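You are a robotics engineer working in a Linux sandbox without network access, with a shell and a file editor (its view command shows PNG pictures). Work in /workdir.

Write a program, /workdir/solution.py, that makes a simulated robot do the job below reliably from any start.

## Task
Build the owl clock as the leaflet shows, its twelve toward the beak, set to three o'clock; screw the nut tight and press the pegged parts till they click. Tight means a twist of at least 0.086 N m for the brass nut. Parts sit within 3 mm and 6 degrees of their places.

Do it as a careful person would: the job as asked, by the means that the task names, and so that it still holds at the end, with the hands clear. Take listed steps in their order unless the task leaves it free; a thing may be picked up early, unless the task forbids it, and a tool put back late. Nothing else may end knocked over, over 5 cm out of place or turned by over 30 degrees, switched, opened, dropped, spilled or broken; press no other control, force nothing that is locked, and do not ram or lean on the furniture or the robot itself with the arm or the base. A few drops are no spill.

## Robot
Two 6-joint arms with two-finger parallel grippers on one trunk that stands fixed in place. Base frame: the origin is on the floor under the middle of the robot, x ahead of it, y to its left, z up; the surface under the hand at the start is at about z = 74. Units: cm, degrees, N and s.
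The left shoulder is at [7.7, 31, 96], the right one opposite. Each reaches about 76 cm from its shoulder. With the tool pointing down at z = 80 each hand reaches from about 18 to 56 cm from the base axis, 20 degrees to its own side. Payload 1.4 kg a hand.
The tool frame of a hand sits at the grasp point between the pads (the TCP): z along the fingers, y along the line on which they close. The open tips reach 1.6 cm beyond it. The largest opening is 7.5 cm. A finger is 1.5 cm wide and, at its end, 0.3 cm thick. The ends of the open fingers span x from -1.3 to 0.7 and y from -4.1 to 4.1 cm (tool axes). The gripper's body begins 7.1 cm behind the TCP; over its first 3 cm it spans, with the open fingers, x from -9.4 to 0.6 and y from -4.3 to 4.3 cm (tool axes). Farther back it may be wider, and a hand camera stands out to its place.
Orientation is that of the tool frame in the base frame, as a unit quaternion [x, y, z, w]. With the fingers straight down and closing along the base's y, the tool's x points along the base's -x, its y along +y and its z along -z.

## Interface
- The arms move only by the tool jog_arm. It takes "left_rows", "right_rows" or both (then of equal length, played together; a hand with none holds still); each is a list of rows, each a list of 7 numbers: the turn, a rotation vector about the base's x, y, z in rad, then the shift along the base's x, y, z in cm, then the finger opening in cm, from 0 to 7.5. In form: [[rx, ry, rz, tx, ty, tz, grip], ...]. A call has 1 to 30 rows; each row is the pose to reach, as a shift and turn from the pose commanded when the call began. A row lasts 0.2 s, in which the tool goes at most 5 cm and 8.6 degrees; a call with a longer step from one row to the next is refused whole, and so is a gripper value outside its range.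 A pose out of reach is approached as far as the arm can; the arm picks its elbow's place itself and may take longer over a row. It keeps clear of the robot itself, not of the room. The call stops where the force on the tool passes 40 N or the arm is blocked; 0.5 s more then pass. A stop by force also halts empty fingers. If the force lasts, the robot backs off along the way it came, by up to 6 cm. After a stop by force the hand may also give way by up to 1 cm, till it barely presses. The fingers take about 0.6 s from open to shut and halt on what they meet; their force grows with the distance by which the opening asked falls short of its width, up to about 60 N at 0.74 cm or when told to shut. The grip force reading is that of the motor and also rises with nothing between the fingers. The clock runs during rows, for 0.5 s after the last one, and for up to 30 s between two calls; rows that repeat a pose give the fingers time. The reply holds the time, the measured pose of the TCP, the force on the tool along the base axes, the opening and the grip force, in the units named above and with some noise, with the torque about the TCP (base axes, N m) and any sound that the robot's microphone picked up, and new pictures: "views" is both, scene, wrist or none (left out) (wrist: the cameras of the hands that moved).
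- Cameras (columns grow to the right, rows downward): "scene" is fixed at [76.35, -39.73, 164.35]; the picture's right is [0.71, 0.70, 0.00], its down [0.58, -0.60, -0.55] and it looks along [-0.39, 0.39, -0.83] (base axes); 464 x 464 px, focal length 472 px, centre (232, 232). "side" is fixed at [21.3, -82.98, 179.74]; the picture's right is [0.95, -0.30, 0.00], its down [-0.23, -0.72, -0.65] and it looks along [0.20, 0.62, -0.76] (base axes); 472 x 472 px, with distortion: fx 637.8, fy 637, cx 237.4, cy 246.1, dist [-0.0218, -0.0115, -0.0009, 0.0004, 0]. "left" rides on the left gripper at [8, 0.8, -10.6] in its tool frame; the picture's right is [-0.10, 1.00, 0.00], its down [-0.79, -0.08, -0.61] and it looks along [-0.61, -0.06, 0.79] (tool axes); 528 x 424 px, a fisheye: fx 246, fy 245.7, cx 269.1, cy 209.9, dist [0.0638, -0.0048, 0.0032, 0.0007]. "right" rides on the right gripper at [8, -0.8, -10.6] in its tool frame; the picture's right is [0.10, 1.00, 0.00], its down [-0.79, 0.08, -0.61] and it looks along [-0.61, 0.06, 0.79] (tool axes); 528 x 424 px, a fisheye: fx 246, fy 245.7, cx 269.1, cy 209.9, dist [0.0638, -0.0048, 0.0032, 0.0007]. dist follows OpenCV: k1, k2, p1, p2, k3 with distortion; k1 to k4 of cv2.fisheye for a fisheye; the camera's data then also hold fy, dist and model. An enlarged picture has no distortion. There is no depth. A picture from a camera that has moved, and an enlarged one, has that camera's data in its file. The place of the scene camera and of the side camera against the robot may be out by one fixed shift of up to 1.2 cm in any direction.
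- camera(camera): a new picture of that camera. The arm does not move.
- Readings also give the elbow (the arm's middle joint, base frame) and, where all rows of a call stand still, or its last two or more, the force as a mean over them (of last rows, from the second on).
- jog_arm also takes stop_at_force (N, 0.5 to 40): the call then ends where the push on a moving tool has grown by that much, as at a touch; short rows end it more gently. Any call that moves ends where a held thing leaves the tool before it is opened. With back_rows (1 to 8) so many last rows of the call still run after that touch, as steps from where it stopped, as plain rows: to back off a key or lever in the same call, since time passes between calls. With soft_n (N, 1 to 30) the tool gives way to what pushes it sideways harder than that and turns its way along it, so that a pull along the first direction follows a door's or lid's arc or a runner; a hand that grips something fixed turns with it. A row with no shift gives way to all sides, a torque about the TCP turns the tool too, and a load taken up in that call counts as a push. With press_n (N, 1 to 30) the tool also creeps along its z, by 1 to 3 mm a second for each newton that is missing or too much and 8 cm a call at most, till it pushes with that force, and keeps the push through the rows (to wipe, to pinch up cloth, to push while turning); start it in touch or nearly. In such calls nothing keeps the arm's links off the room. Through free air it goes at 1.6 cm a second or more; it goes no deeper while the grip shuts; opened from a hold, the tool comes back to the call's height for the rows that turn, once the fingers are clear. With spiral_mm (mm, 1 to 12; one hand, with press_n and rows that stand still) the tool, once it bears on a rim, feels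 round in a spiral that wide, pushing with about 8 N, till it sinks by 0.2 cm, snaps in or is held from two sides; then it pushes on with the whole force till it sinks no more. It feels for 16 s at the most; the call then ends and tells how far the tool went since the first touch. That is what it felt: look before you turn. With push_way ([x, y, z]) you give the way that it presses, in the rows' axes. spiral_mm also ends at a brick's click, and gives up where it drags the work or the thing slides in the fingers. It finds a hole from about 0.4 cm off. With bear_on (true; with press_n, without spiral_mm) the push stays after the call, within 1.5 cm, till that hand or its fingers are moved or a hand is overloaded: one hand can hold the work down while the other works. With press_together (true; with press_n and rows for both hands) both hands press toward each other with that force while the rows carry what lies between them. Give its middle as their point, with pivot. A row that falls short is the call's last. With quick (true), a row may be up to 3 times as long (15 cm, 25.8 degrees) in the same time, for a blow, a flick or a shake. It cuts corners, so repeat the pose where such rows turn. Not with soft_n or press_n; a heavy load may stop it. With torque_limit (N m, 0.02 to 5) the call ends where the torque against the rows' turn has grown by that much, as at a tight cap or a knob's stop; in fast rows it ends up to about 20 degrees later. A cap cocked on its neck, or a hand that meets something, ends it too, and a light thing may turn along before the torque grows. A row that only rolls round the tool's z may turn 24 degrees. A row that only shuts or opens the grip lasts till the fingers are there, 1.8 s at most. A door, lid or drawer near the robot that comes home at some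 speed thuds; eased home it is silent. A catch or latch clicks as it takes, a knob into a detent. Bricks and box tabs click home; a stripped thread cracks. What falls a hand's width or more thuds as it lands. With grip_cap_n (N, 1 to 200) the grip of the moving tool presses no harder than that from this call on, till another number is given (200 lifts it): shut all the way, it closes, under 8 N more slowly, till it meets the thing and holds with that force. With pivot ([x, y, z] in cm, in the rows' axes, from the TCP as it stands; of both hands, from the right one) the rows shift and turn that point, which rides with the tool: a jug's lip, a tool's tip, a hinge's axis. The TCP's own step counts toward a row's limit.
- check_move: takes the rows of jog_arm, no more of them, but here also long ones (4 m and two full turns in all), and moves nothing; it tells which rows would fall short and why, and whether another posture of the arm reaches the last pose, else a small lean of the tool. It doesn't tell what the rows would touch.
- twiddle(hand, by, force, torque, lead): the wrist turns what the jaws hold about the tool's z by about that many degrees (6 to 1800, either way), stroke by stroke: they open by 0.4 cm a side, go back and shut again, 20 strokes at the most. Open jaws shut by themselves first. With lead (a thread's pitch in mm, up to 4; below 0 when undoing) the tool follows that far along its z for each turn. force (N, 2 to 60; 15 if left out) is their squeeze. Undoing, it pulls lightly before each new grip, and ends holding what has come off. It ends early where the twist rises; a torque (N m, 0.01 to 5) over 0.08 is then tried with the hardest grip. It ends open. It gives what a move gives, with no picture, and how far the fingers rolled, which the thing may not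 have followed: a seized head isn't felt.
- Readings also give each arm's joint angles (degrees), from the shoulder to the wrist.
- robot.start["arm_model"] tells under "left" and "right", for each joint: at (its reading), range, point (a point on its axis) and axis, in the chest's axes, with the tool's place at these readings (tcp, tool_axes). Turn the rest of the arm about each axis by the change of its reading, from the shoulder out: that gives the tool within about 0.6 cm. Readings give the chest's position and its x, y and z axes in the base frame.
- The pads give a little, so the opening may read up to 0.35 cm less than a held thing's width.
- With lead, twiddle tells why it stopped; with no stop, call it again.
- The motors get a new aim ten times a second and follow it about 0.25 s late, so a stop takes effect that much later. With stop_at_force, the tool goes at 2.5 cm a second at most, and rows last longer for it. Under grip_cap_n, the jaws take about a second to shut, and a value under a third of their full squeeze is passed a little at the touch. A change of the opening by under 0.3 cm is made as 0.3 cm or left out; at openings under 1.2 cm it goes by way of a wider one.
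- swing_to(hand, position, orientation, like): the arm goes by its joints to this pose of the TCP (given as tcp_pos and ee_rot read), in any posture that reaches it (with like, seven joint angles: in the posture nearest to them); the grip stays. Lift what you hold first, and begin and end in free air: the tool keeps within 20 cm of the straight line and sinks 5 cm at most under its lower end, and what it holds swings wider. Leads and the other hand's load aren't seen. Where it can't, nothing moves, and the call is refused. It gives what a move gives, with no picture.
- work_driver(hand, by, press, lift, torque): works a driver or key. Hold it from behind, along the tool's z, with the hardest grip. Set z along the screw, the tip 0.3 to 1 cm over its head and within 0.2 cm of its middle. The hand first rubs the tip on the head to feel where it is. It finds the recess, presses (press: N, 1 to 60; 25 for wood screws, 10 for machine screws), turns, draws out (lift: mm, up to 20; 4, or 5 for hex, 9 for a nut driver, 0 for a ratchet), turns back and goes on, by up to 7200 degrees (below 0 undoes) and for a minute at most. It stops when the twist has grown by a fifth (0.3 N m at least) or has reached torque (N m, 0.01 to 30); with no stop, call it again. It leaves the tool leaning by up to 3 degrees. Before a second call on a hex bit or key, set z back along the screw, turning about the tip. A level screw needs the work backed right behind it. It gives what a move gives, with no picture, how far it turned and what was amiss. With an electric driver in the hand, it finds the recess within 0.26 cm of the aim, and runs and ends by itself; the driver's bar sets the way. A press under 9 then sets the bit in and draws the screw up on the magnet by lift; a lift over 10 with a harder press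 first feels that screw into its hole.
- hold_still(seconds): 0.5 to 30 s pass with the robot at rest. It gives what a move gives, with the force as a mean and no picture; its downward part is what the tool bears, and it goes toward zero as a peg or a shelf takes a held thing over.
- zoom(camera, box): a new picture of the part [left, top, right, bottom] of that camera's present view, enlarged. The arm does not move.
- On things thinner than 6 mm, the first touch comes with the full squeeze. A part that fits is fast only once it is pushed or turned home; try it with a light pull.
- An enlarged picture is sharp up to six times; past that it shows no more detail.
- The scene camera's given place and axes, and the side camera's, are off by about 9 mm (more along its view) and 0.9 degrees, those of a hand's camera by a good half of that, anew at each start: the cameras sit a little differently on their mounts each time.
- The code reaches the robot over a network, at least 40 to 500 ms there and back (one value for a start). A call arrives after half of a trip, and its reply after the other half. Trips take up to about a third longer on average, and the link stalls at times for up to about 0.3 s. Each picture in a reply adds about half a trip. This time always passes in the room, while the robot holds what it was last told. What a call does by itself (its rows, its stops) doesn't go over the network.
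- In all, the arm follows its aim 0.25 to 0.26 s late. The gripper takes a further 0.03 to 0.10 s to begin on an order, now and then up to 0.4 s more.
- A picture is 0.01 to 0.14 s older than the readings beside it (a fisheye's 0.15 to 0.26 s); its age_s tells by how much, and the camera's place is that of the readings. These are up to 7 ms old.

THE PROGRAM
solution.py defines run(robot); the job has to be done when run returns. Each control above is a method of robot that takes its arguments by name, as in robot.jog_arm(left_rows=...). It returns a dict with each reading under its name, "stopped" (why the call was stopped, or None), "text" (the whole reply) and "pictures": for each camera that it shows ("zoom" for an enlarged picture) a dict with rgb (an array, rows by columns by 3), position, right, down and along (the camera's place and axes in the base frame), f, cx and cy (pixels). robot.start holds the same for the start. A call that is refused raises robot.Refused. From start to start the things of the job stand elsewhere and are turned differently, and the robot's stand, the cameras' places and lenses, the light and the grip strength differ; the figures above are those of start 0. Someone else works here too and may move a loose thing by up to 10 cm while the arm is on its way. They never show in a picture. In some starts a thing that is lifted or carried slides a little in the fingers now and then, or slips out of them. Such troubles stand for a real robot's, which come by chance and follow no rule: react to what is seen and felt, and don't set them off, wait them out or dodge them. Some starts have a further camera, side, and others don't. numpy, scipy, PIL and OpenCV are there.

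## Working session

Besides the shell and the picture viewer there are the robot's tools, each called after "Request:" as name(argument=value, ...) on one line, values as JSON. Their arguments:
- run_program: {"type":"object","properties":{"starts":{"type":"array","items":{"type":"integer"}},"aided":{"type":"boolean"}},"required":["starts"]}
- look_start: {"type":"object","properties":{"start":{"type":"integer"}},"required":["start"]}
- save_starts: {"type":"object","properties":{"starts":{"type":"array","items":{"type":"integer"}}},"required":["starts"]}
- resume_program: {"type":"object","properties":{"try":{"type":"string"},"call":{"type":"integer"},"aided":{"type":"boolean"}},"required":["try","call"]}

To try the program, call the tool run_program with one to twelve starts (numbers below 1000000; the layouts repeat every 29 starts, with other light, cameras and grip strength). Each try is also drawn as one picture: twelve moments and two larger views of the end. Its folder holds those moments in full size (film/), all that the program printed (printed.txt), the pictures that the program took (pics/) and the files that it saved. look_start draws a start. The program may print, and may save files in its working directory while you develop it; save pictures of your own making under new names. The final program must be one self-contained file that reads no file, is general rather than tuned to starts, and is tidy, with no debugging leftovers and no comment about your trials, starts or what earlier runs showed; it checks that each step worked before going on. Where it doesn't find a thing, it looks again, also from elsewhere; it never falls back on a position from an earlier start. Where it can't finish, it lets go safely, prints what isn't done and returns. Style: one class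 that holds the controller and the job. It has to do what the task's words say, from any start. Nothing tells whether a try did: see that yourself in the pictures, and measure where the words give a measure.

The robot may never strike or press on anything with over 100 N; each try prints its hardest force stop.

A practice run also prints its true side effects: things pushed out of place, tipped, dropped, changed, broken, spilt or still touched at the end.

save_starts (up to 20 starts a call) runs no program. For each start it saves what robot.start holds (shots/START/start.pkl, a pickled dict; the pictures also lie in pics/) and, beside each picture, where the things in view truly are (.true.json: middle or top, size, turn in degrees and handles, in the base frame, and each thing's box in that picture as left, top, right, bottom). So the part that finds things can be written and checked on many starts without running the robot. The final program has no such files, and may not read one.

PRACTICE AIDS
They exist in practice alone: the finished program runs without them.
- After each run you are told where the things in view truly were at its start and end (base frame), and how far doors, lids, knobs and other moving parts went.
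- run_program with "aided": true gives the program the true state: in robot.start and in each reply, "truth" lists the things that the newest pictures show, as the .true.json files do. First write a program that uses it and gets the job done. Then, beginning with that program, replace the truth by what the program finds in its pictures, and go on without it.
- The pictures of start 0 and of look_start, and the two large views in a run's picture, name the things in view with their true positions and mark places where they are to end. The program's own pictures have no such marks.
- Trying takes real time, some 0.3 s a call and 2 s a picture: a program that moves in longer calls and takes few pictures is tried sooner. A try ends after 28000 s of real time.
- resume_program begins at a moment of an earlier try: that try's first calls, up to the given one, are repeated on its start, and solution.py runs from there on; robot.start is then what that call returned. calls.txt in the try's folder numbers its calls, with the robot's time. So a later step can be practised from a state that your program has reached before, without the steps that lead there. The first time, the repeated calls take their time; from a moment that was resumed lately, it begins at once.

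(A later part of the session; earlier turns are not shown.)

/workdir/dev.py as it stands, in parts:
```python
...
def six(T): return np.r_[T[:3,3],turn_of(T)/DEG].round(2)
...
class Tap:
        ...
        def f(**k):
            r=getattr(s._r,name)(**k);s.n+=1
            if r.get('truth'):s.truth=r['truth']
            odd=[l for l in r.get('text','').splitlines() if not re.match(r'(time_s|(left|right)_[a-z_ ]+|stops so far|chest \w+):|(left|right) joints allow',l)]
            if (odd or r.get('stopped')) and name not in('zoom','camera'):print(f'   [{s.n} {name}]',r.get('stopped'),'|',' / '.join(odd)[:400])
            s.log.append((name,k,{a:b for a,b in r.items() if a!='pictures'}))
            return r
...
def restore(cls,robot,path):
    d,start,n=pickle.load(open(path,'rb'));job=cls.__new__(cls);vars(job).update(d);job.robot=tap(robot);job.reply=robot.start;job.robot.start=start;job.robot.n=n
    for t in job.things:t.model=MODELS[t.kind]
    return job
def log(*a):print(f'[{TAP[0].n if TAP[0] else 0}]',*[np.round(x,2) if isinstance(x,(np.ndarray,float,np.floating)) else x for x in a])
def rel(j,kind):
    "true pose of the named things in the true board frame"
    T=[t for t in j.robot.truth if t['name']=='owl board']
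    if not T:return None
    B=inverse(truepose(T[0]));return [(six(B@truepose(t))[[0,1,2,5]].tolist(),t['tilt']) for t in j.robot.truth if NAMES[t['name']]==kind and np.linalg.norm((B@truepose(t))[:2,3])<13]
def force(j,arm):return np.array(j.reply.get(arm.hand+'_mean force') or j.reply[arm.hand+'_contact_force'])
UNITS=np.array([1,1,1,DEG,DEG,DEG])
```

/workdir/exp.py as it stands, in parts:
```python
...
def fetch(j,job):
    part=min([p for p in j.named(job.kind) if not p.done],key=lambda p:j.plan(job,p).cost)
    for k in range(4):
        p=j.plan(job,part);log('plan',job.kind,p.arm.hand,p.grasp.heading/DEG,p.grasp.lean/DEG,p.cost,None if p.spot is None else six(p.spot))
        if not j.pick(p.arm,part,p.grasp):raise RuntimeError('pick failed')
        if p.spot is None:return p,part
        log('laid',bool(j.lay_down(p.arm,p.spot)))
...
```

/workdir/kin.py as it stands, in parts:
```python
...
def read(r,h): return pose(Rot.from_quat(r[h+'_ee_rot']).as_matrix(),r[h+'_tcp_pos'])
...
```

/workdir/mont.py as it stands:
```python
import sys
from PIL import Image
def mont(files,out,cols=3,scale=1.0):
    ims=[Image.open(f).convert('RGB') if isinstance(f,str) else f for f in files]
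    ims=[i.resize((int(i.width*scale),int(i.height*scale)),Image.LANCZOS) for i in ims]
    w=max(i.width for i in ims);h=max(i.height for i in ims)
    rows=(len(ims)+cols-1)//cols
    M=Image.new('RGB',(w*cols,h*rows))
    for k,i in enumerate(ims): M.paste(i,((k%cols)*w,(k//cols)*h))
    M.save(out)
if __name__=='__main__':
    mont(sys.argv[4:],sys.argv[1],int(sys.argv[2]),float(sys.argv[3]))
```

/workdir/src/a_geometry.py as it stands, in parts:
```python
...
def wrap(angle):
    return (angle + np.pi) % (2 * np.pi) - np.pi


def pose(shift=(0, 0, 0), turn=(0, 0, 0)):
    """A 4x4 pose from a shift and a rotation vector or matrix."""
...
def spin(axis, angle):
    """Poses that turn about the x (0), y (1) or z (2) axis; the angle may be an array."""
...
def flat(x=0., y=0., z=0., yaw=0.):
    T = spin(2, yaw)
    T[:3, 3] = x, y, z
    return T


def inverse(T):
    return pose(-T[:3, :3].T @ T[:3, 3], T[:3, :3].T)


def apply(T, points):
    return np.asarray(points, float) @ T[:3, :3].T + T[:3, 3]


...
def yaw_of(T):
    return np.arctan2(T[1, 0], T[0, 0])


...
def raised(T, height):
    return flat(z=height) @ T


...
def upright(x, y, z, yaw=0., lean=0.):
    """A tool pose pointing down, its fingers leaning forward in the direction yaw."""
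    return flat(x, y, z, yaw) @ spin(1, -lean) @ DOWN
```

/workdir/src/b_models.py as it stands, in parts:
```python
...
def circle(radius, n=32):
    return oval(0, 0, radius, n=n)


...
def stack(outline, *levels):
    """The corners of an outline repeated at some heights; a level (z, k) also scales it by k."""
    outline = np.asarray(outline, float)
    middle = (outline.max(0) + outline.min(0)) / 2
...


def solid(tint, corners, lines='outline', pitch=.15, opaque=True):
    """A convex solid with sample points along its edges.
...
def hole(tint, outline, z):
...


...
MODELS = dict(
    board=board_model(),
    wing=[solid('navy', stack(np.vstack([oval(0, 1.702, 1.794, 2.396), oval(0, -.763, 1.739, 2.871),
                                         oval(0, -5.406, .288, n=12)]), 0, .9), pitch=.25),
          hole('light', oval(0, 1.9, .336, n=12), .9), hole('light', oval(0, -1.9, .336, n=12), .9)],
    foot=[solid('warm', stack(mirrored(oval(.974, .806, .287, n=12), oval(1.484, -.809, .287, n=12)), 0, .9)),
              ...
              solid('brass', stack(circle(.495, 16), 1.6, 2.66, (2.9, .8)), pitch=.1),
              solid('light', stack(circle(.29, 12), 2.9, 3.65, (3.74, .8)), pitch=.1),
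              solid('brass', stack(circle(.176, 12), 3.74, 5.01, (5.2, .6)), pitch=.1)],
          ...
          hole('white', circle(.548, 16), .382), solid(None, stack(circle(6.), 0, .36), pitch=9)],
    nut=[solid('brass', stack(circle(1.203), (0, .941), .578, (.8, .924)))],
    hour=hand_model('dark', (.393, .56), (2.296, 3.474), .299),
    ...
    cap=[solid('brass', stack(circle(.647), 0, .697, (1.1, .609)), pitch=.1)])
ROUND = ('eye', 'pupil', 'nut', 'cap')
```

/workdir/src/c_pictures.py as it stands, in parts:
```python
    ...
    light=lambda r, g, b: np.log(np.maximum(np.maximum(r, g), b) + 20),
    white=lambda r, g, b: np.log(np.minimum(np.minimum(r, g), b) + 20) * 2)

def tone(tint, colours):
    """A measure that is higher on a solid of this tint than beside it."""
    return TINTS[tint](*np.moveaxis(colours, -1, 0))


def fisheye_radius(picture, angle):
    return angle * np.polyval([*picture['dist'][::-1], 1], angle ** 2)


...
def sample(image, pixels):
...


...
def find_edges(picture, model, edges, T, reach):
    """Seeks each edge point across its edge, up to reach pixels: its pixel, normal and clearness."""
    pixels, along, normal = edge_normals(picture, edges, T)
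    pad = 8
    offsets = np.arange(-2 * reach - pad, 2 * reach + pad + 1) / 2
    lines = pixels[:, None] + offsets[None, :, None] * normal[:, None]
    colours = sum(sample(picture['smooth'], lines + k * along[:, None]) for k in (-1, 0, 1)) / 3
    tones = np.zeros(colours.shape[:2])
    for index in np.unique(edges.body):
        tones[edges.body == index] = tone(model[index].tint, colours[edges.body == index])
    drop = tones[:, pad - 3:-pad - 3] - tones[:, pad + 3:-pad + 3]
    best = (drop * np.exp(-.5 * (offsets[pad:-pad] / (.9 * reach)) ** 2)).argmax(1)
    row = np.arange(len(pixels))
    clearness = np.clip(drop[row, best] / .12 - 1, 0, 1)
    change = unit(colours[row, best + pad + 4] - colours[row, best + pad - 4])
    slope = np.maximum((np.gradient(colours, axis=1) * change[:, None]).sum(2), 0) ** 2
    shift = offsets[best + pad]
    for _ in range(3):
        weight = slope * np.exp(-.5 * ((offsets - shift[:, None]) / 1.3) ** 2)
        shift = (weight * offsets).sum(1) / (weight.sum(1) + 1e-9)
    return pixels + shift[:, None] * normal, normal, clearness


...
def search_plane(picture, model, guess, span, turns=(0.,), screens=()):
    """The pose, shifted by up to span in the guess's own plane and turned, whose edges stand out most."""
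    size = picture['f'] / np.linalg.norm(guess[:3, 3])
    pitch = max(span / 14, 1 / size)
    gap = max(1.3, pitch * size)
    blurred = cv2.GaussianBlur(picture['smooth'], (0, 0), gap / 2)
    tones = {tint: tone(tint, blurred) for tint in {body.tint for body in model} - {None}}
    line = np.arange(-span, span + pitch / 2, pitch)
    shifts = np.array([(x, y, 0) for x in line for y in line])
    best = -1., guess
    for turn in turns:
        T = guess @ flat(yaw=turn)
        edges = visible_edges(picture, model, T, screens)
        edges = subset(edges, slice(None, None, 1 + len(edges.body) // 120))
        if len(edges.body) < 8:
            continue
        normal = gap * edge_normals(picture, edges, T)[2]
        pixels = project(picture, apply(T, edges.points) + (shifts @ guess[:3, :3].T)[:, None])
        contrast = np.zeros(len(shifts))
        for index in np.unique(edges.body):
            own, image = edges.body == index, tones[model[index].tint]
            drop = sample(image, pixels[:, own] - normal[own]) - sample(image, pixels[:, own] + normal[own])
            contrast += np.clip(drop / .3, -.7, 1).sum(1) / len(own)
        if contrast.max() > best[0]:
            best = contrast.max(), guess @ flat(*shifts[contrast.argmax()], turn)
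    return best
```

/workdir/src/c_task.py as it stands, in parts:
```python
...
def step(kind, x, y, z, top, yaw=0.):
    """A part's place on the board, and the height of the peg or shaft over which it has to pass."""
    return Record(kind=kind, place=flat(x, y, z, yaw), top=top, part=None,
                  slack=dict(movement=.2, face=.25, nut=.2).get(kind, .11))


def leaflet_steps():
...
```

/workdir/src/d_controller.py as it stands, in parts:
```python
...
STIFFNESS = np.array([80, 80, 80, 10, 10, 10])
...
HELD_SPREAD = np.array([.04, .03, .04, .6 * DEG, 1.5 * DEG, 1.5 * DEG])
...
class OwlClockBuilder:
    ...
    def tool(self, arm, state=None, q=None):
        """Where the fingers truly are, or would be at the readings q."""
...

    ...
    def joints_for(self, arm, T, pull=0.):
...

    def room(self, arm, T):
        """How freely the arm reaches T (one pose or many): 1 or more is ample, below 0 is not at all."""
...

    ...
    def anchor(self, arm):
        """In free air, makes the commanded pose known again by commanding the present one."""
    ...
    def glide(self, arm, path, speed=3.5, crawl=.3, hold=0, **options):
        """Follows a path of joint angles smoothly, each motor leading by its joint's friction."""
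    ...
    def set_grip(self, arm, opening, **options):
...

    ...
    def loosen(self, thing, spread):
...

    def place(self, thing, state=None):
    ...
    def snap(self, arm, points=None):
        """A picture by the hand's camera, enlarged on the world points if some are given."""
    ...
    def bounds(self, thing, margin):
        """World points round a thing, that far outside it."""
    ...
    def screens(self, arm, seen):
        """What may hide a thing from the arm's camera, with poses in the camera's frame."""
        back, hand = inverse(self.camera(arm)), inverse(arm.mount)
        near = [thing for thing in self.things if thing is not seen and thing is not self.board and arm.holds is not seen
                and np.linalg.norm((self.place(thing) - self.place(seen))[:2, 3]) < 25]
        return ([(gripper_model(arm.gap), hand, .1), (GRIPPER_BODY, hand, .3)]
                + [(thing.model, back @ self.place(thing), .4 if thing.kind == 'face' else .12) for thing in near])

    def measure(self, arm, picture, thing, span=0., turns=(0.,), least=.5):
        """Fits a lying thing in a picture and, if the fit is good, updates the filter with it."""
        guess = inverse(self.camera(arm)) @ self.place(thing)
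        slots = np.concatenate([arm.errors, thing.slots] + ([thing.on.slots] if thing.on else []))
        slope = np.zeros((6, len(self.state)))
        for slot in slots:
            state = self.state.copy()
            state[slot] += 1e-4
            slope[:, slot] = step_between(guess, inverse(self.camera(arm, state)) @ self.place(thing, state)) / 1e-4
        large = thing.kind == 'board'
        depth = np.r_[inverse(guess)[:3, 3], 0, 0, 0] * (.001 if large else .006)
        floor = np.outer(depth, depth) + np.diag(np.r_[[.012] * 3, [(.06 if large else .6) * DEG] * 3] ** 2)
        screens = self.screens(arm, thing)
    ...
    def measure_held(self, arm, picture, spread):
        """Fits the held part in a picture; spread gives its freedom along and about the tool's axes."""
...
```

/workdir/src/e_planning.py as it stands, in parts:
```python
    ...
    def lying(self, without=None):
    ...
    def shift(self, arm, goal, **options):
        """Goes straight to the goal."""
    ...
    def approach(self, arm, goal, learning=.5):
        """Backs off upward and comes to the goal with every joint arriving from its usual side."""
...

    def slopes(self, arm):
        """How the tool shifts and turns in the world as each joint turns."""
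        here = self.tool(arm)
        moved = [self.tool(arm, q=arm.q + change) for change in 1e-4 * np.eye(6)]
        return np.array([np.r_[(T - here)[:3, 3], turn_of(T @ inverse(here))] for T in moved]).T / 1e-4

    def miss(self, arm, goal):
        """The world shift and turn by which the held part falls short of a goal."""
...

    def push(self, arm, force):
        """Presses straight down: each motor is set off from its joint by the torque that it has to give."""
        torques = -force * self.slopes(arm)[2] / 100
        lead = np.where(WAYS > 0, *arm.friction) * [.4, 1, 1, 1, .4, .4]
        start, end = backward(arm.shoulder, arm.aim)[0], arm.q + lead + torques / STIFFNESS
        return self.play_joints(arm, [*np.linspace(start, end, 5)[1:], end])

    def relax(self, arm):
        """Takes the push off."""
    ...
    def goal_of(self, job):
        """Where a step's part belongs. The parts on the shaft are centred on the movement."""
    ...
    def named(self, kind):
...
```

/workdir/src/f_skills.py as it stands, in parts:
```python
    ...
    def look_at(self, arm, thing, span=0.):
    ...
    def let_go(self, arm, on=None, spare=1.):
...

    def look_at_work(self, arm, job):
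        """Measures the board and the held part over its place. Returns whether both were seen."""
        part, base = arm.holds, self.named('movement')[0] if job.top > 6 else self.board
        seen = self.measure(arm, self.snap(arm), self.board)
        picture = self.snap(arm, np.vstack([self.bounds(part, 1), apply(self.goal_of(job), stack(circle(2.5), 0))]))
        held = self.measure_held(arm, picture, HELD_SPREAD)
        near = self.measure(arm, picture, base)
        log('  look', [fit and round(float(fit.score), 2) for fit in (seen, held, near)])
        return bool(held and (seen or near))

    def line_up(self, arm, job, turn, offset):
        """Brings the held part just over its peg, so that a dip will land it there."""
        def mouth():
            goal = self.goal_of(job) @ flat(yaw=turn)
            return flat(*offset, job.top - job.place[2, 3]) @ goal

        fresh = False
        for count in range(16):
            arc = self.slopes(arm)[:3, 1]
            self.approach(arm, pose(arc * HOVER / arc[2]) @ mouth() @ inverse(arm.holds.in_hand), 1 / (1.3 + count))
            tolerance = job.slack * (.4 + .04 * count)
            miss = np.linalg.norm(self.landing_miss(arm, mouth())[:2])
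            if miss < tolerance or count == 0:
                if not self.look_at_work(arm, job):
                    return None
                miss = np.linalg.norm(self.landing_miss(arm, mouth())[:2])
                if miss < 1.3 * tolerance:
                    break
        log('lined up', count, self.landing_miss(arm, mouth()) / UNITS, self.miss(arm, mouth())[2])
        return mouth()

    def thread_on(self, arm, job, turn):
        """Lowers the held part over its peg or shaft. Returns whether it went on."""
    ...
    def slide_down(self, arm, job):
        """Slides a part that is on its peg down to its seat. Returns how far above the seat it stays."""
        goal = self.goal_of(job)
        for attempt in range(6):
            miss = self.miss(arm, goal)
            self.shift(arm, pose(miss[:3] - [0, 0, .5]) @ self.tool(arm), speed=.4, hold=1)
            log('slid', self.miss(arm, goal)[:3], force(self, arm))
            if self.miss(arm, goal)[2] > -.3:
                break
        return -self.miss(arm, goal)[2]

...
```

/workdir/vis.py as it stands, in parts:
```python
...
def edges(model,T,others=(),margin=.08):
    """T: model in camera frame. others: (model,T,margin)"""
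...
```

Request:
resume_program(try="018_start0", call=690, aided=true)

```text
start 0: the program ran to its end; ended at 1537 s after 67 calls; force stops 0; side effects: owl motor is still touched; picture: runs/019_start0/film.png
truly, at the start (base frame, cm): owl board middle [42.3, 11.5, 75.4], turned -82.0 degrees; clock face middle [35.6, 58.2, 74.7], turned -36.0 degrees; eye disc middle [43.1, -7.9, 74.4], turned 108.0 degrees; eye disc middle [34.0, -17.5, 74.4], turned -165.0 degrees; clock movement middle [32.5, 40.9, 76.6], turned -1.0 degrees; brass nut middle [41.3, 44.9, 74.4], turned 159.0 degrees; hour hand middle [64.0, 26.0, 74.4], turned -113.0 degrees; minute hand middle [41.4, 31.7, 74.4], turned 53.0 degrees; centre cap middle [53.8, 44.8, 74.5], turned -7.0 degrees; owl wing middle [54.6, -8.1, 74.4], turned -112.0 degrees; owl pupil middle [64.0, -11.4, 74.7], turned 104.0 degrees; owl foot middle [60.0, -19.7, 74.5], turned 34.0 degrees; owl wing middle [46.9, -17.6, 74.4], turned -60.0 degrees; owl pupil middle [63.0, 5.2, 74.7], turned -121.0 degrees; owl foot middle [53.1, -27.2, 74.5], turned -144.0 degrees; owl beak middle [38.1, -36.2, 74.6], turned 2.0 degrees
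truly, at the end (base frame, cm): owl board middle [42.3, 11.6, 75.4], turned -82.0 degrees; clock face middle [38.4, 10.8, 77.7], turned -93.0 degrees; eye disc middle [50.3, 9.0, 75.7], turned -54.0 degrees; eye disc middle [49.3, 16.2, 75.7], turned 172.0 degrees; clock movement middle [39.1, 11.0, 78.0], turned -81.0 degrees; brass nut middle [38.4, 10.9, 78.3], turned 158.0 degrees; hour hand middle [64.0, 26.0, 74.4], turned -113.0 degrees; minute hand middle [41.4, 31.7, 74.4], turned 53.0 degrees; centre cap middle [53.8, 44.8, 74.5], turned -7.0 degrees; owl wing middle [37.1, 19.7, 75.7], turned -82.0 degrees; owl pupil middle [49.3, 16.2, 76.8], turned -81.0 degrees; owl foot middle [29.5, 13.2, 75.7], turned -83.0 degrees; owl wing middle [39.5, 2.3, 75.7], turned -82.0 degrees; owl pupil middle [50.3, 9.0, 76.8], turned -155.0 degrees; owl foot middle [30.5, 6.5, 75.7], turned -83.0 degrees; owl beak middle [46.1, 12.1, 75.8], turned -83.0 degrees
[739]     approach [ 0.24  0.21  0.11 -0.24  0.17  0.22] [-0.07 -0.1  -0.17]
[740]     approach [ 0.03  0.    0.07  0.03 -0.04  0.02] [-0.05 -0.   -0.03]
[742]   look [0.91, 0.7, None]
[742] lined up 3 [ 0.08 -0.05  0.   -0.42 -0.52 -0.06] -0.51
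[743] dipped [ 0.25 -0.17  0.73 -0.95 -1.46  0.01]
[744] slid [ 0.08 -0.03 -0.92] [-2.3  1.6 10. ]
[745] slid [-0.01 -0.07 -0.92] [ 0.  -0.6 11.2]
[746] slid [-0.01 -0.04 -0.88] [-1.2 -0.3 10.9]
[747] slid [-0.04 -0.05 -0.91] [ 0.7 -0.7 11.6]
[748] slid [-0.04 -0.05 -0.89] [-1.  -0.9 10.7]
[749] slid [-0.06 -0.02 -0.9 ] [ 1.1 -0.6 11.2]
[751]   look [0.95, None, None]
[751] [  0.04  -0.08  -0.95  -0.32  -1.54 120.14] [([-0.23, 0.15, 4.2, -120.0], 1)]
checkpoint nuton call 751
   [752 twiddle] the arm has no room for the strokes | fingers rolled: 6.0 / strokes: 3 / stopped: the arm has no room for the strokes
[753] [  -0.34    1.15    5.04  -98.78 -149.      0.32] [  36.     31.28  110.22   36.81   89.44 -117.36] 2.31 [([0.05, 0.0, 3.9, -119.0], 1)] [([-0.06, -0.08, 2.8, -13.0], 1)] [([0.05, 0.01, 1.3, 0.0], 1)]
   [754 twiddle] None | fingers rolled: 2.0 / strokes: 2
[755] [   0.04    1.59    5.21  -98.02 -148.58    2.09] [  36.23   33.03  106.81   39.76   89.96 -116.89] 7.46 [([0.05, 0.0, 3.9, -118.0], 0)] [([0.05, 0.0, 2.9, -13.0], 0)] [([0.04, -0.09, 1.3, 0.0], 0)]
   [756 twiddle] the grip shut on nothing | fingers rolled: 0.0 / strokes: 0 / stopped: the grip shut on nothing
[757] [  -0.7     2.16    5.56  -96.66 -145.85    1.9 ] [  36.11   33.    106.55   40.51   92.96 -117.19] 0.17 [([0.15, -0.01, 3.9, -121.0], 2)] [([0.15, -0.01, 2.6, -11.0], 2)] [([0.15, -0.0, 1.2, 0.0], 2)]
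time_s: 1536.2
left_tcp_pos: [40.3, 10.79, 79.6]
left_ee_rot: [0.973, 0.231, 0.019, -0.016]
left_contact_force: [0.4, 0.3, 1.2]
left_mean force: [0.26, 0.07, 1.49]
left_ft_torque: [0.0, 0.07, 0.0]
left_finger_gap: 0.17
left_gripper_force: 19.7
left_joint angles: [36.2, 33.3, 0.0, 106.0, 40.8, 92.8, -117.1]
left_elbow: [19.31, 20.31, 118.09]
right_tcp_pos: [26.17, -44.52, 94.32]
right_ee_rot: [0.331, 0.943, 0.008, -0.004]
right_contact_force: [-0.8, 0.8, -0.3]
right_mean force: [0.09, -0.1, -0.05]
right_ft_torque: [-0.01, 0.03, 0.0]
right_finger_gap: 3.21
right_gripper_force: 0.1
right_joint angles: [-36.6, 5.7, 0.0, 107.2, 67.8, 89.3, 2.1]
right_elbow: [9.7, -32.72, 122.29]
chest position: [0.02, 0.01, 95.99]
chest axes: [[1.0, 0.0, 0.0], [0.0, 1.0, 0.0], [0.0, 0.0, 1.0]]
fingers rolled: 0.0
strokes: 0
stopped: the grip shut on nothing
```

```bash
cd /workdir && cat runs/019_start0/printed.txt | cut -c1-400 | head -120
```

```text
[690] plan face left 90.0 8.0 0.09 None
[693]     approach [-0.14  0.17  0.58 -0.5  -0.06 -0.19] [-0.22 -0.04 -0.34]
[694] pick hover [-0.35 -0.13 -1.62]
[695]     approach [-0.23  0.31 -0.34  0.21 -0.08 -0.11] [-0.1   0.19 -0.09]
[696] pick hover [-0.17  0.08 -1.38]
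[697] pick at [-0.01 -0.14 -0.01  0.04 -0.34  0.16]
[698] gap 0.61 0.6 31.1
[699] in hand [-0.02  0.18  0.07 -0.25 -0.2  -2.72]
[701] lifted [-0.01  0.15  0.1  -0.03  0.5  -3.01] 0.98
checkpoint held10 call 701
[704]   look [0.88, 0.98, None]
[705]     approach [ 0.1  -0.15  0.02  0.3   0.14  0.15] [-0.09  0.02  0.09]
[707]   look [0.85, 0.98, None]
[708]     approach [-0.27 -0.18 -0.14  0.08 -0.07 -0.36] [0.25 0.21 0.18]
[709]     approach [ 0.03 -0.01  0.18 -0.07 -0.07  0.14] [-0.06  0.   -0.07]
[711]   look [0.85, 0.98, None]
[711] lined up 2 [-0.12 -0.02  0.   -0.45 -0.57  0.  ] -0.57
[712] dipped [ 0.21 -0.16  0.64 -1.02 -1.46 -0.03]
[713] slid [-0.01 -0.   -0.87] [-1.3  0.   8.3]
[714] slid [0.11 0.02 0.  ] [0.2 1.1 5. ]
[716]   look [0.91, 0.94, 0.65]
[716] [ 0.08  0.12 -0.23 -3.06 -1.71  0.28] [([0.07, 0.1, 2.5, 0.0], 4)]
[720] DONE face 0.96 [-0.18  0.12  2.8   0.    0.    0.97] [([-0.05, 0.02, 2.9, 1.0], 0)] [([-0.06, -0.07, 1.3, 0.0], 0)]
checkpoint step10 call 720
[720] plan nut left 120.0 0.0 0.25 None
[723]     approach [ 0.1  -0.25  0.6  -0.51  0.07 -0.03] [-0.07 -0.06 -0.02]
[724] pick hover [ 0.07 -0.12 -1.19]
[727] pick at [-0.03 -0.13  0.01  0.22 -0.09 -0.15]
[728] gap 2.29 2.4 29.0
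[729] in hand [-0.01  0.04  0.07 -0.06  0.27 -0.04]
[731] lifted [-0.01  0.04  0.05 -0.91 -0.08 -0.04] 0.57
checkpoint held11 call 731
[734]   look [0.91, 0.72, None]
[735]     approach [-0.04  0.1  -0.32  0.06 -0.1  -0.1 ] [ 0.15 -0.08  0.05]
[737]   look [0.91, 0.64, None]
[738]     approach [ 0.24 -0.1  -0.26  0.24  0.06  0.12] [-0.   -0.17  0.17]
[739]     approach [ 0.24  0.21  0.11 -0.24  0.17  0.22] [-0.07 -0.1  -0.17]
[740]     approach [ 0.03  0.    0.07  0.03 -0.04  0.02] [-0.05 -0.   -0.03]
[742]   look [0.91, 0.7, None]
[742] lined up 3 [ 0.08 -0.05  0.   -0.42 -0.52 -0.06] -0.51
[743] dipped [ 0.25 -0.17  0.73 -0.95 -1.46  0.01]
[744] slid [ 0.08 -0.03 -0.92] [-2.3  1.6 10. ]
[745] slid [-0.01 -0.07 -0.92] [ 0.  -0.6 11.2]
[746] slid [-0.01 -0.04 -0.88] [-1.2 -0.3 10.9]
[747] slid [-0.04 -0.05 -0.91] [ 0.7 -0.7 11.6]
[748] slid [-0.04 -0.05 -0.89] [-1.  -0.9 10.7]
[749] slid [-0.06 -0.02 -0.9 ] [ 1.1 -0.6 11.2]
[751]   look [0.95, None, None]
[751] [  0.04  -0.08  -0.95  -0.32  -1.54 120.14] [([-0.23, 0.15, 4.2, -120.0], 1)]
checkpoint nuton call 751
   [752 twiddle] the arm has no room for the strokes | fingers rolled: 6.0 / strokes: 3 / stopped: the arm has no room for the strokes
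[753] [  -0.34    1.15    5.04  -98.78 -149.      0.32] [  36.     31.28  110.22   36.81   89.44 -117.36] 2.31 [([0.05, 0.0, 3.9, -119.0], 1)] [([-0.06, -0.08, 2.8, -13.0], 1)] [([0.05, 0.01, 1.3, 0.0], 1)]
   [754 twiddle] None | fingers rolled: 2.0 / strokes: 2
[755] [   0.04    1.59    5.21  -98.02 -148.58    2.09] [  36.23   33.03  106.81   39.76   89.96 -116.89] 7.46 [([0.05, 0.0, 3.9, -118.0], 0)] [([0.05, 0.0, 2.9, -13.0], 0)] [([0.04, -0.09, 1.3, 0.0], 0)]
   [756 twiddle] the grip shut on nothing | fingers rolled: 0.0 / strokes: 0 / stopped: the grip shut on nothing
[757] [  -0.7     2.16    5.56  -96.66 -145.85    1.9 ] [  36.11   33.    106.55   40.51   92.96 -117.19] 0.17 [([0.15, -0.01, 3.9, -121.0], 2)] [([0.15, -0.01, 2.6, -11.0], 2)] [([0.15, -0.0, 1.2, 0.0], 2)]
time_s: 1536.2
left_tcp_pos: [40.3, 10.79, 79.6]
left_ee_rot: [0.973, 0.231, 0.019, -0.016]
left_contact_force: [0.4, 0.3, 1.2]
left_mean force: [0.26, 0.07, 1.49]
left_ft_torque: [0.0, 0.07, 0.0]
left_finger_gap: 0.17
left_gripper_force: 19.7
left_joint angles: [36.2, 33.3, 0.0, 106.0, 40.8, 92.8, -117.1]
left_elbow: [19.31, 20.31, 118.09]
right_tcp_pos: [26.17, -44.52, 94.32]
right_ee_rot: [0.331, 0.943, 0.008, -0.004]
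right_contact_force: [-0.8, 0.8, -0.3]
right_mean force: [0.09, -0.1, -0.05]
right_ft_torque: [-0.01, 0.03, 0.0]
right_finger_gap: 3.21
right_gripper_force: 0.1
right_joint angles: [-36.6, 5.7, 0.0, 107.2, 67.8, 89.3, 2.1]
right_elbow: [9.7, -32.72, 122.29]
chest position: [0.02, 0.01, 95.99]
chest axes: [[1.0, 0.0, 0.0], [0.0, 1.0, 0.0], [0.0, 0.0, 1.0]]
fingers rolled: 0.0
strokes: 0
stopped: the grip shut on nothing
```

```bash
cd /workdir && ls runs/019_start0/fits | tr '\n' ' '; ls runs/019_start0/pics | tail -8 | tr '\n' ' '; cd runs/019_start0; python3 ../../mont.py ../../tmp/a.png 4 1 fits/0701_face.jpg fits/0716_face.jpg fits/0716_movement.jpg fits/0720_face.jpg fits/0731_nut.jpg fits/0742_nut.jpg fits/0742_movement.jpg fits/0751_nut.jpg
```

```text
0692_face.jpg 0694_face.jpg 0696_face.jpg 0699_face.jpg 0701_face.jpg 0703_board.jpg 0704_face.jpg 0704_movement.jpg 0706_board.jpg 0707_face.jpg 0707_movement.jpg 0710_board.jpg 0711_face.jpg 0711_movement.jpg 0715_board.jpg 0716_face.jpg 0716_movement.jpg 0719_board.jpg 0720_face.jpg 0722_nut.jpg 0724_nut.jpg 0729_nut.jpg 0731_nut.jpg 0733_board.jpg 0734_movement.jpg 0734_nut.jpg 0736_board.jpg 0737_movement.jpg 0737_nut.jpg 0741_board.jpg 0742_movement.jpg 0742_nut.jpg 0750_board.jpg 0751_movement.jpg 0751_nut.jpg 814_zoom.json 814_zoom.png 816_zoom.json 816_zoom.png 819_zoom.json 819_zoom.png 821_zoom.json 821_zoom.png 
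```

View /workdir/tmp/a.png

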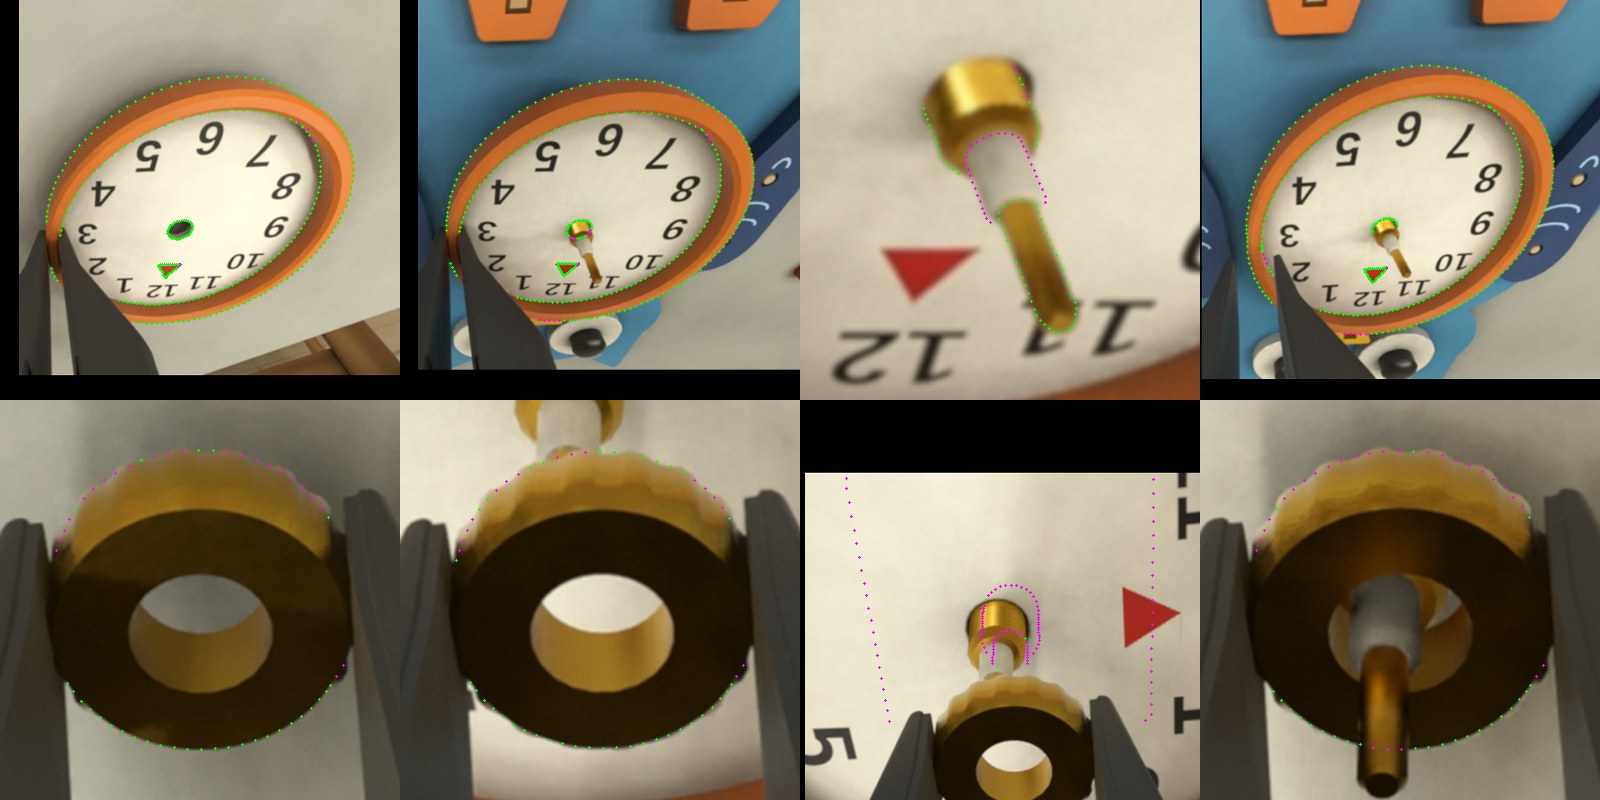

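```bash
cd /workdir
python3 - <<'E'
def sub(p,*pairs):
    s=open(p).read()
    for a,b in pairs:
        assert a in s,(p,a)
        s=s.replace(a,b,1)
    open(p,'w').write(s)
sub('src/b_models.py',
("""    nut=[solid('brass', stack(circle(1.203), (0, .941), .578, (.8, .924)))],""",
"""    nut=[solid('brass', stack(circle(1.19), (0, .941), .578, (.8, .924))), hole('any', circle(.53, 16), .8)],"""),
("""              solid('light', stack(circle(.29, 12)""","""              solid('any', stack(circle(.29, 12)"""),
("ROUND = (","""SHAFT_ABOVE_FACE = MODELS['movement'][2:] + [solid(None, stack(circle(3), 1.5, 2.), pitch=9)]
ROUND = ("""))
sub('src/c_pictures.py',
("""    white=lambda""","""    any=lambda r, g, b: np.log(r + g + b + 60),
    white=lambda"""),
("""A measure that is higher on a solid of this tint than beside it.""","""A measure that is higher on a solid of this tint than beside it; 'any' may also be lower."""),
("""    tones = np.zeros(colours.shape[:2])
    for index in np.unique(edges.body):
        tones[edges.body == index] = tone(model[index].tint, colours[edges.body == index])
    drop = tones[:, pad - 3:-pad - 3] - tones[:, pad + 3:-pad + 3]
""","""    drop = np.zeros((len(pixels), len(offsets) - 2 * pad))
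    for index in np.unique(edges.body):
        own, tint = edges.body == index, model[index].tint
        tones = tone(tint, colours[own])
        drop[own] = contrast(tint, tones[:, pad - 3:-pad - 3], tones[:, pad + 3:-pad + 3])
"""),
("""def fisheye_radius""","""def contrast(tint, within, beside):
    return np.abs(within - beside) if tint == 'any' else within - beside


def fisheye_radius"""),
("""        contrast = np.zeros(len(shifts))
        for index in np.unique(edges.body):
            own, image = edges.body == index, tones[model[index].tint]
            drop = sample(image, pixels[:, own] - normal[own]) - sample(image, pixels[:, own] + normal[own])
            contrast += np.clip(drop / .3, -.7, 1).sum(1) / len(own)
        if contrast.max() > best[0]:
            best = contrast.max(), guess @ flat(*shifts[contrast.argmax()], turn)
""","""        merit = np.zeros(len(shifts))
        for index in np.unique(edges.body):
            own, tint = edges.body == index, model[index].tint
            drop = contrast(tint, *(sample(tones[tint], pixels[:, own] + side * normal[own]) for side in (-1, 1)))
            merit += np.clip(drop / .3, -.7, 1).sum(1) / len(own)
        if merit.max() > best[0]:
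            best = merit.max(), guess @ flat(*shifts[merit.argmax()], turn)
"""))
sub('src/d_controller.py',
("""        slots = np.concatenate([arm.errors, thing.slots] + ([thing.on.slots] if thing.on else []))
""","""        slots, below = arm.errors, thing
        while below:
            slots, below = np.r_[slots, below.slots], below.on
"""),
("""        near = [thing for thing in self.things if thing is not seen and thing is not self.board and arm.holds is not seen
""","""        near = [thing for thing in self.things if thing is not seen and thing is not self.board
"""),
(""".4 if thing.kind == 'face' else .12)""",""".4 if thing.kind == 'face' and not seen.on else .12)"""))
sub('src/e_planning.py',
("""    def slopes(self, arm):
        \"\"\"How the tool shifts and turns in the world as each joint turns.\"\"\"
        here = self.tool(arm)
        moved = [self.tool(arm, q=arm.q + change) for change in 1e-4 * np.eye(6)]""","""    def slopes(self, arm, q=None):
        \"\"\"How the tool shifts and turns in the world as each joint turns.\"\"\"
        q = arm.q if q is None else q
        here = self.tool(arm, q=q)
        moved = [self.tool(arm, q=q + change) for change in 1e-4 * np.eye(6)]"""),
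("""    def push(self, arm, force):
        \"\"\"Presses straight down: each motor is set off from its joint by the torque that it has to give.\"\"\"
        torques = -force * self.slopes(arm)[2] / 100
""","""    def strain(self, arm, force, q=None):
        \"\"\"By how much each motor has to be set off from its joint to press straight down with a force.\"\"\"
        return -force * self.slopes(arm, q)[2] / 100 / STIFFNESS

    def push(self, arm, force):
"""),
("arm.q + lead + torques / STIFFNESS","arm.q + lead + self.strain(arm, force)"))
s=open('src/f_skills.py').read()
a=s.index('    def look_at_work');b=s.index('    def line_up')
s=s[:a]+'''    def look_at_work(self, arm, job):
        """Measures the board, the held part and what it is to go on. Returns whether that succeeded."""
        part, goal = arm.holds, self.goal_of(job)
        fits = [self.measure(arm, self.snap(arm), self.board)]
        picture = self.snap(arm, np.vstack([self.bounds(part, 1), apply(goal, stack(circle(2.5), 0))]))
        held = self.measure_held(arm, picture, HELD_SPREAD)
        fits += [self.measure(arm, picture, thing) for thing in self.lying() if thing.done and thing.kind != 'face'
                 and np.linalg.norm((self.place(thing) - goal)[:2, 3]) < 1] if job.top > 6 else [self.measure(arm, picture, self.board)]
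        log('  look', [fit and round(float(fit.score), 2) for fit in (held, *fits)])
        return bool(held and any(fits))

'''+s[b:]
s=s.replace("""            self.shift(arm, pose(miss[:3] - [0, 0, .5]) @ self.tool(arm), speed=.4, hold=1)
""","""            self.shift(arm, pose(miss[:3] - [0, 0, min(.5, job.firm + .3 * attempt)]) @ self.tool(arm), speed=.4, hold=1)
""").replace("if self.miss(arm, goal)[2] > -.3:","if self.miss(arm, goal)[2] > (-1.1 if job.kind == 'nut' else -.3):")
s+='''
    # -------------------------------------------------------------- the nut

    def stroke_range(self, arm, place):
        """The headings between which the upright hand can turn round a place, the one to start from first."""
        outward = np.arctan2(*(place[:3, 3] - arm.shoulder)[1::-1])
        headings = outward + np.arange(110, -111, -5) * DEG
        free = self.room(arm, pose(place[:3, 3] + [0, 0, 2]) @ spin(2, headings) @ DOWN) > .15
        runs = [[heading for _, heading in run] for fits, run in itertools.groupby(zip(free, headings), lambda pair: pair[0]) if fits]
        longest = max(runs, key=len, default=[0., 0.])
        return longest[0], longest[-1]

    def swing_round(self, arm, centre, angle, rise=0.):
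        """The joints' path that turns the tool by an angle about the vertical through a centre."""
        here = pose(-centre) @ self.tool(arm)
        return [self.joints_for(arm, pose(centre) @ flat(z=rise, yaw=turn) @ here)
                for turn in np.linspace(0, angle, int(abs(angle) / (6 * DEG)) + 2)]

    def heading(self, arm):
        return yaw_of(self.tool(arm) @ DOWN)

    def turn_nut(self, arm, end, force, **options):
        """Turns the held nut clockwise up to a heading while pressing it down."""
        angle = -((self.heading(arm) - end) % (2 * np.pi))
        path = self.swing_round(arm, self.place(arm.holds)[:3, 3], angle)
        return self.glide(arm, [q + self.strain(arm, force, q) for q in path], **options)

    def retake_nut(self, arm, nut, start):
        """Opens, turns back above the nut and comes down round it again."""
        centre = self.place(nut)[:3, 3]
        self.shift(arm, raised(self.tool(arm), 3))
        self.anchor(arm)
        self.glide(arm, self.swing_round(arm, centre, (start - self.heading(arm)) % (2 * np.pi)))
        goal = lambda: flat(*self.place(nut)[:3, 3], start) @ upright(-.15, 0, 1.5 + .3)
        self.approach(arm, raised(goal(), 1.2))
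        self.measure(arm, self.snap(arm), self.board)
        fit = self.look_at(arm, nut)
        for _ in range(3):
            if (goal() - self.tool(arm))[2, 3] < -.07:
                self.shift(arm, goal(), speed=.5, hold=1)
        log('retake', fit and fit.score, fit and fit.step[:3], six(inverse(goal()) @ self.tool(arm)))
'''
open('src/f_skills.py','w').write(s)
sub('src/c_task.py',("top=top, part=None,","top=top, part=None, firm=-.05 if kind == 'face' else .3,"))
E
cat > solution.py <<'E'
import sys
sys.path.insert(0,'/workdir')
from exp import *
def run(robot):
    j=restore(OwlClockBuilder,robot,'/workdir/runs/018_start0/step9.pkl');j.steps=leaflet_steps();M=j.named('movement')[0]
    for n,job in list(enumerate(j.steps))[10:12]:
        p,part=fetch(j,job);arm=p.arm
        if not j.thread_on(arm,job,p.turn):log('FAILED');return
        j.slide_down(arm,job);j.look_at_work(arm,job);log(j.miss(arm,j.goal_of(job))/UNITS,rel(j,job.kind))
        if job.kind=='nut':break
        j.let_go(arm,j.board);part.z=job.place[2,3];part.done=True;M.model=SHAFT_ABOVE_FACE;j.loosen(M,.15)
        j.shift(arm,raised(j.tool(arm),3),hold=1);j.measure(arm,j.snap(arm),j.board);f=j.look_at(arm,part,.5);g=j.look_at(arm,M,.5)
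        log('DONE',job.kind,f and f.score,g and g.score,six(inverse(j.place(j.board))@j.place(part)),six(inverse(j.place(j.board))@j.place(M)),rel(j,job.kind),rel(j,'movement'))
    nut=part;start,end=j.stroke_range(arm,j.place(nut));log('range',start/DEG,end/DEG,j.heading(arm)/DEG)
    B=lambda t:six(inverse(j.place(j.board))@j.place(t))
    for k in range(9):
        h0=j.heading(arm);r=j.turn_nut(arm,end,3,speed=2.5,torque_limit=.12,hold=1)
        log('turned',wrap(j.heading(arm)-h0)/DEG,B(nut),force(j,arm),r[arm.hand+'_ft_torque'])
        if not r['stopped']:j.relax(arm)
        j.snap(arm,j.bounds(nut,1));log('   truth',rel(j,'nut'),rel(j,'face'),rel(j,'movement'),[t['yaw'] for t in j.robot.truth if t['name']=='owl board'])
        j.let_go(arm,j.board,spare=2.5)
        j.retake_nut(arm,nut,start);j.set_grip(arm,0,grip_cap_n=20);j.look_at(arm,nut,.4);nut.in_hand=inverse(j.tool(arm))@j.place(nut);arm.holds=nut
        log('   truth',rel(j,'nut'),rel(j,'face'),rel(j,'movement'),'gap',arm.gap)
E
```

```text
(no output)
```

Request:
resume_program(try="018_start0", call=690, aided=true)

```text
start 0: the program ran to its end; ended at 1753 s after 202 calls; force stops 0; side effects: owl nut is still touched; picture: runs/020_start0/film.png
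truly, at the start (base frame, cm): owl board middle [42.3, 11.5, 75.4], turned -82.0 degrees; clock face middle [35.6, 58.2, 74.7], turned -36.0 degrees; eye disc middle [43.1, -7.9, 74.4], turned 108.0 degrees; eye disc middle [34.0, -17.5, 74.4], turned -165.0 degrees; clock movement middle [32.5, 40.9, 76.6], turned -1.0 degrees; brass nut middle [41.3, 44.9, 74.4], turned 159.0 degrees; hour hand middle [64.0, 26.0, 74.4], turned -113.0 degrees; minute hand middle [41.4, 31.7, 74.4], turned 53.0 degrees; centre cap middle [53.8, 44.8, 74.5], turned -7.0 degrees; owl wing middle [54.6, -8.1, 74.4], turned -112.0 degrees; owl pupil middle [64.0, -11.4, 74.7], turned 104.0 degrees; owl foot middle [60.0, -19.7, 74.5], turned 34.0 degrees; owl wing middle [46.9, -17.6, 74.4], turned -60.0 degrees; owl pupil middle [63.0, 5.2, 74.7], turned -121.0 degrees; owl foot middle [53.1, -27.2, 74.5], turned -144.0 degrees; owl beak middle [38.1, -36.2, 74.6], turned 2.0 degrees
truly, at the end (base frame, cm): owl board middle [42.3, 11.6, 75.4], turned -82.0 degrees; clock face middle [38.5, 10.9, 77.6], turned -82.0 degrees; eye disc middle [50.3, 9.0, 75.7], turned -54.0 degrees; eye disc middle [49.3, 16.2, 75.7], turned 172.0 degrees; clock movement middle [39.1, 11.1, 77.9], turned -82.0 degrees; brass nut middle [38.4, 11.0, 77.8], turned 145.0 degrees; hour hand middle [64.0, 26.0, 74.4], turned -113.0 degrees; minute hand middle [41.4, 31.7, 74.4], turned 53.0 degrees; centre cap middle [53.8, 44.8, 74.5], turned -7.0 degrees; owl wing middle [37.1, 19.7, 75.7], turned -82.0 degrees; owl pupil middle [49.3, 16.2, 76.8], turned -81.0 degrees; owl foot middle [29.5, 13.2, 75.7], turned -83.0 degrees; owl wing middle [39.5, 2.3, 75.7], turned -82.0 degrees; owl pupil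 middle [50.3, 9.0, 76.8], turned -155.0 degrees; owl foot middle [30.5, 6.5, 75.7], turned -83.0 degrees; owl beak middle [46.1, 12.1, 75.8], turned -83.0 degrees
[-0.01  0.14  0.25 -0.25 -0.1  -0.05]
[817]    truth [([0.05, 0.0, 3.7, -118.0], 1)] [([0.16, 0.09, 2.8, 0.0], 1)] [([0.04, 0.01, 1.3, -1.0], 1)] gap 2.29
[819] turned 140.56 [ 0.06  0.14  3.77 -0.02  0.21 21.26] [ 5.2 -3.8  0.7] [0.03, 0.05, 0.09]
[821]    truth [([0.05, 0.0, 3.6, 21.0], 0)] [([0.15, -0.01, 2.9, 0.0], 0)] [([0.04, 0.01, 1.3, -1.0], 0)] [-82.0]
[826]     approach [ 0.03  0.15 -0.28  0.1   0.04 -0.08] [ 0.1  -0.06  0.02]
[831] retake None None [-0.08  0.03  0.03  0.02 -0.13 -0.08]
[833]    truth [([0.07, 0.1, 3.6, 22.0], 2)] [([0.16, 0.09, 2.7, 0.0], 2)] [([0.05, 0.11, 1.2, -1.0], 2)] gap 2.27
[835] turned 140.5 [  0.05   0.12   3.7    0.36   0.11 161.7 ] [ 4.4 -3.7  0.9] [0.05, 0.04, 0.05]
[837]    truth [([0.05, 0.0, 3.6, 164.0], 0)] [([0.15, -0.01, 2.9, -1.0], 0)] [([0.04, 0.01, 1.3, -1.0], 0)] [-82.0]
[842]     approach [ 0.2  -0.2   0.27 -0.03  0.07  0.24] [-0.12 -0.06  0.04]
[846] retake None None [-0.06  0.04 -0.06  0.02  0.17  0.14]
[848]    truth [([0.04, -0.09, 3.6, 164.0], 0)] [([0.15, -0.01, 2.9, -1.0], 0)] [([0.02, -0.09, 1.3, -1.0], 0)] gap 2.31
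[850] turned 140.77 [  0.05   0.11   3.61  -0.12   0.24 -57.6 ] [ 3.8 -3.6  3.1] [0.02, -0.05, 0.09]
[852]    truth [([0.05, 0.0, 3.5, -55.0], 0)] [([0.15, -0.01, 2.9, -1.0], 0)] [([0.04, 0.01, 1.3, -1.0], 0)] [-82.0]
[857]     approach [ 0.1   0.1  -0.11 -0.04  0.05  0.08] [ 0.05 -0.07 -0.02]
[862] retake None None [-0.04  0.11  0.   -0.32  0.02 -0.1 ]
[864]    truth [([0.05, 0.0, 3.5, -55.0], 1)] [([0.16, 0.09, 2.8, 0.0], 1)] [([0.05, 0.01, 1.3, 0.0], 1)] gap 2.31
[866] turned 140.23 [ 0.12  0.1   3.57  0.24  0.33 82.59] [ 4.3 -3.   1.2] [0.04, 0.06, 0.09]
[868]    truth [([0.05, 0.0, 3.5, 85.0], 0)] [([0.15, -0.01, 2.9, -1.0], 0)] [([0.04, 0.01, 1.3, -1.0], 0)] [-82.0]
[873]     approach [-0.1  -0.06  0.11 -0.14  0.05 -0.02] [0.05 0.06 0.  ]
[876] retake None None [ 0.13 -0.09 -0.07 -0.04  0.07 -0.  ]
[878]    truth [([0.05, 0.0, 3.5, 86.0], 0)] [([0.16, 0.09, 2.9, 0.0], 0)] [([0.05, 0.01, 1.3, 0.0], 0)] gap 2.27
[880] turned 140.43 [   0.11    0.09    3.5    -0.39   -0.07 -137.1 ] [ 3.2 -3.7  2.4] [-0.01, 0.0, 0.09]
[882]    truth [([0.05, 0.0, 3.4, -133.0], 0)] [([0.15, -0.01, 2.9, -1.0], 0)] [([0.04, 0.01, 1.3, -1.0], 0)] [-82.0]
[887]     approach [-0.03  0.39 -0.2  -0.11 -0.02 -0.08] [ 0.09 -0.03 -0.15]
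[890] retake None None [ 0.05 -0.06 -0.05  0.31  0.05 -0.03]
[892]    truth [([0.05, 0.0, 3.4, -133.0], 0)] [([0.16, 0.09, 2.9, 0.0], 0)] [([0.05, 0.01, 1.3, 0.0], 0)] gap 2.31
```

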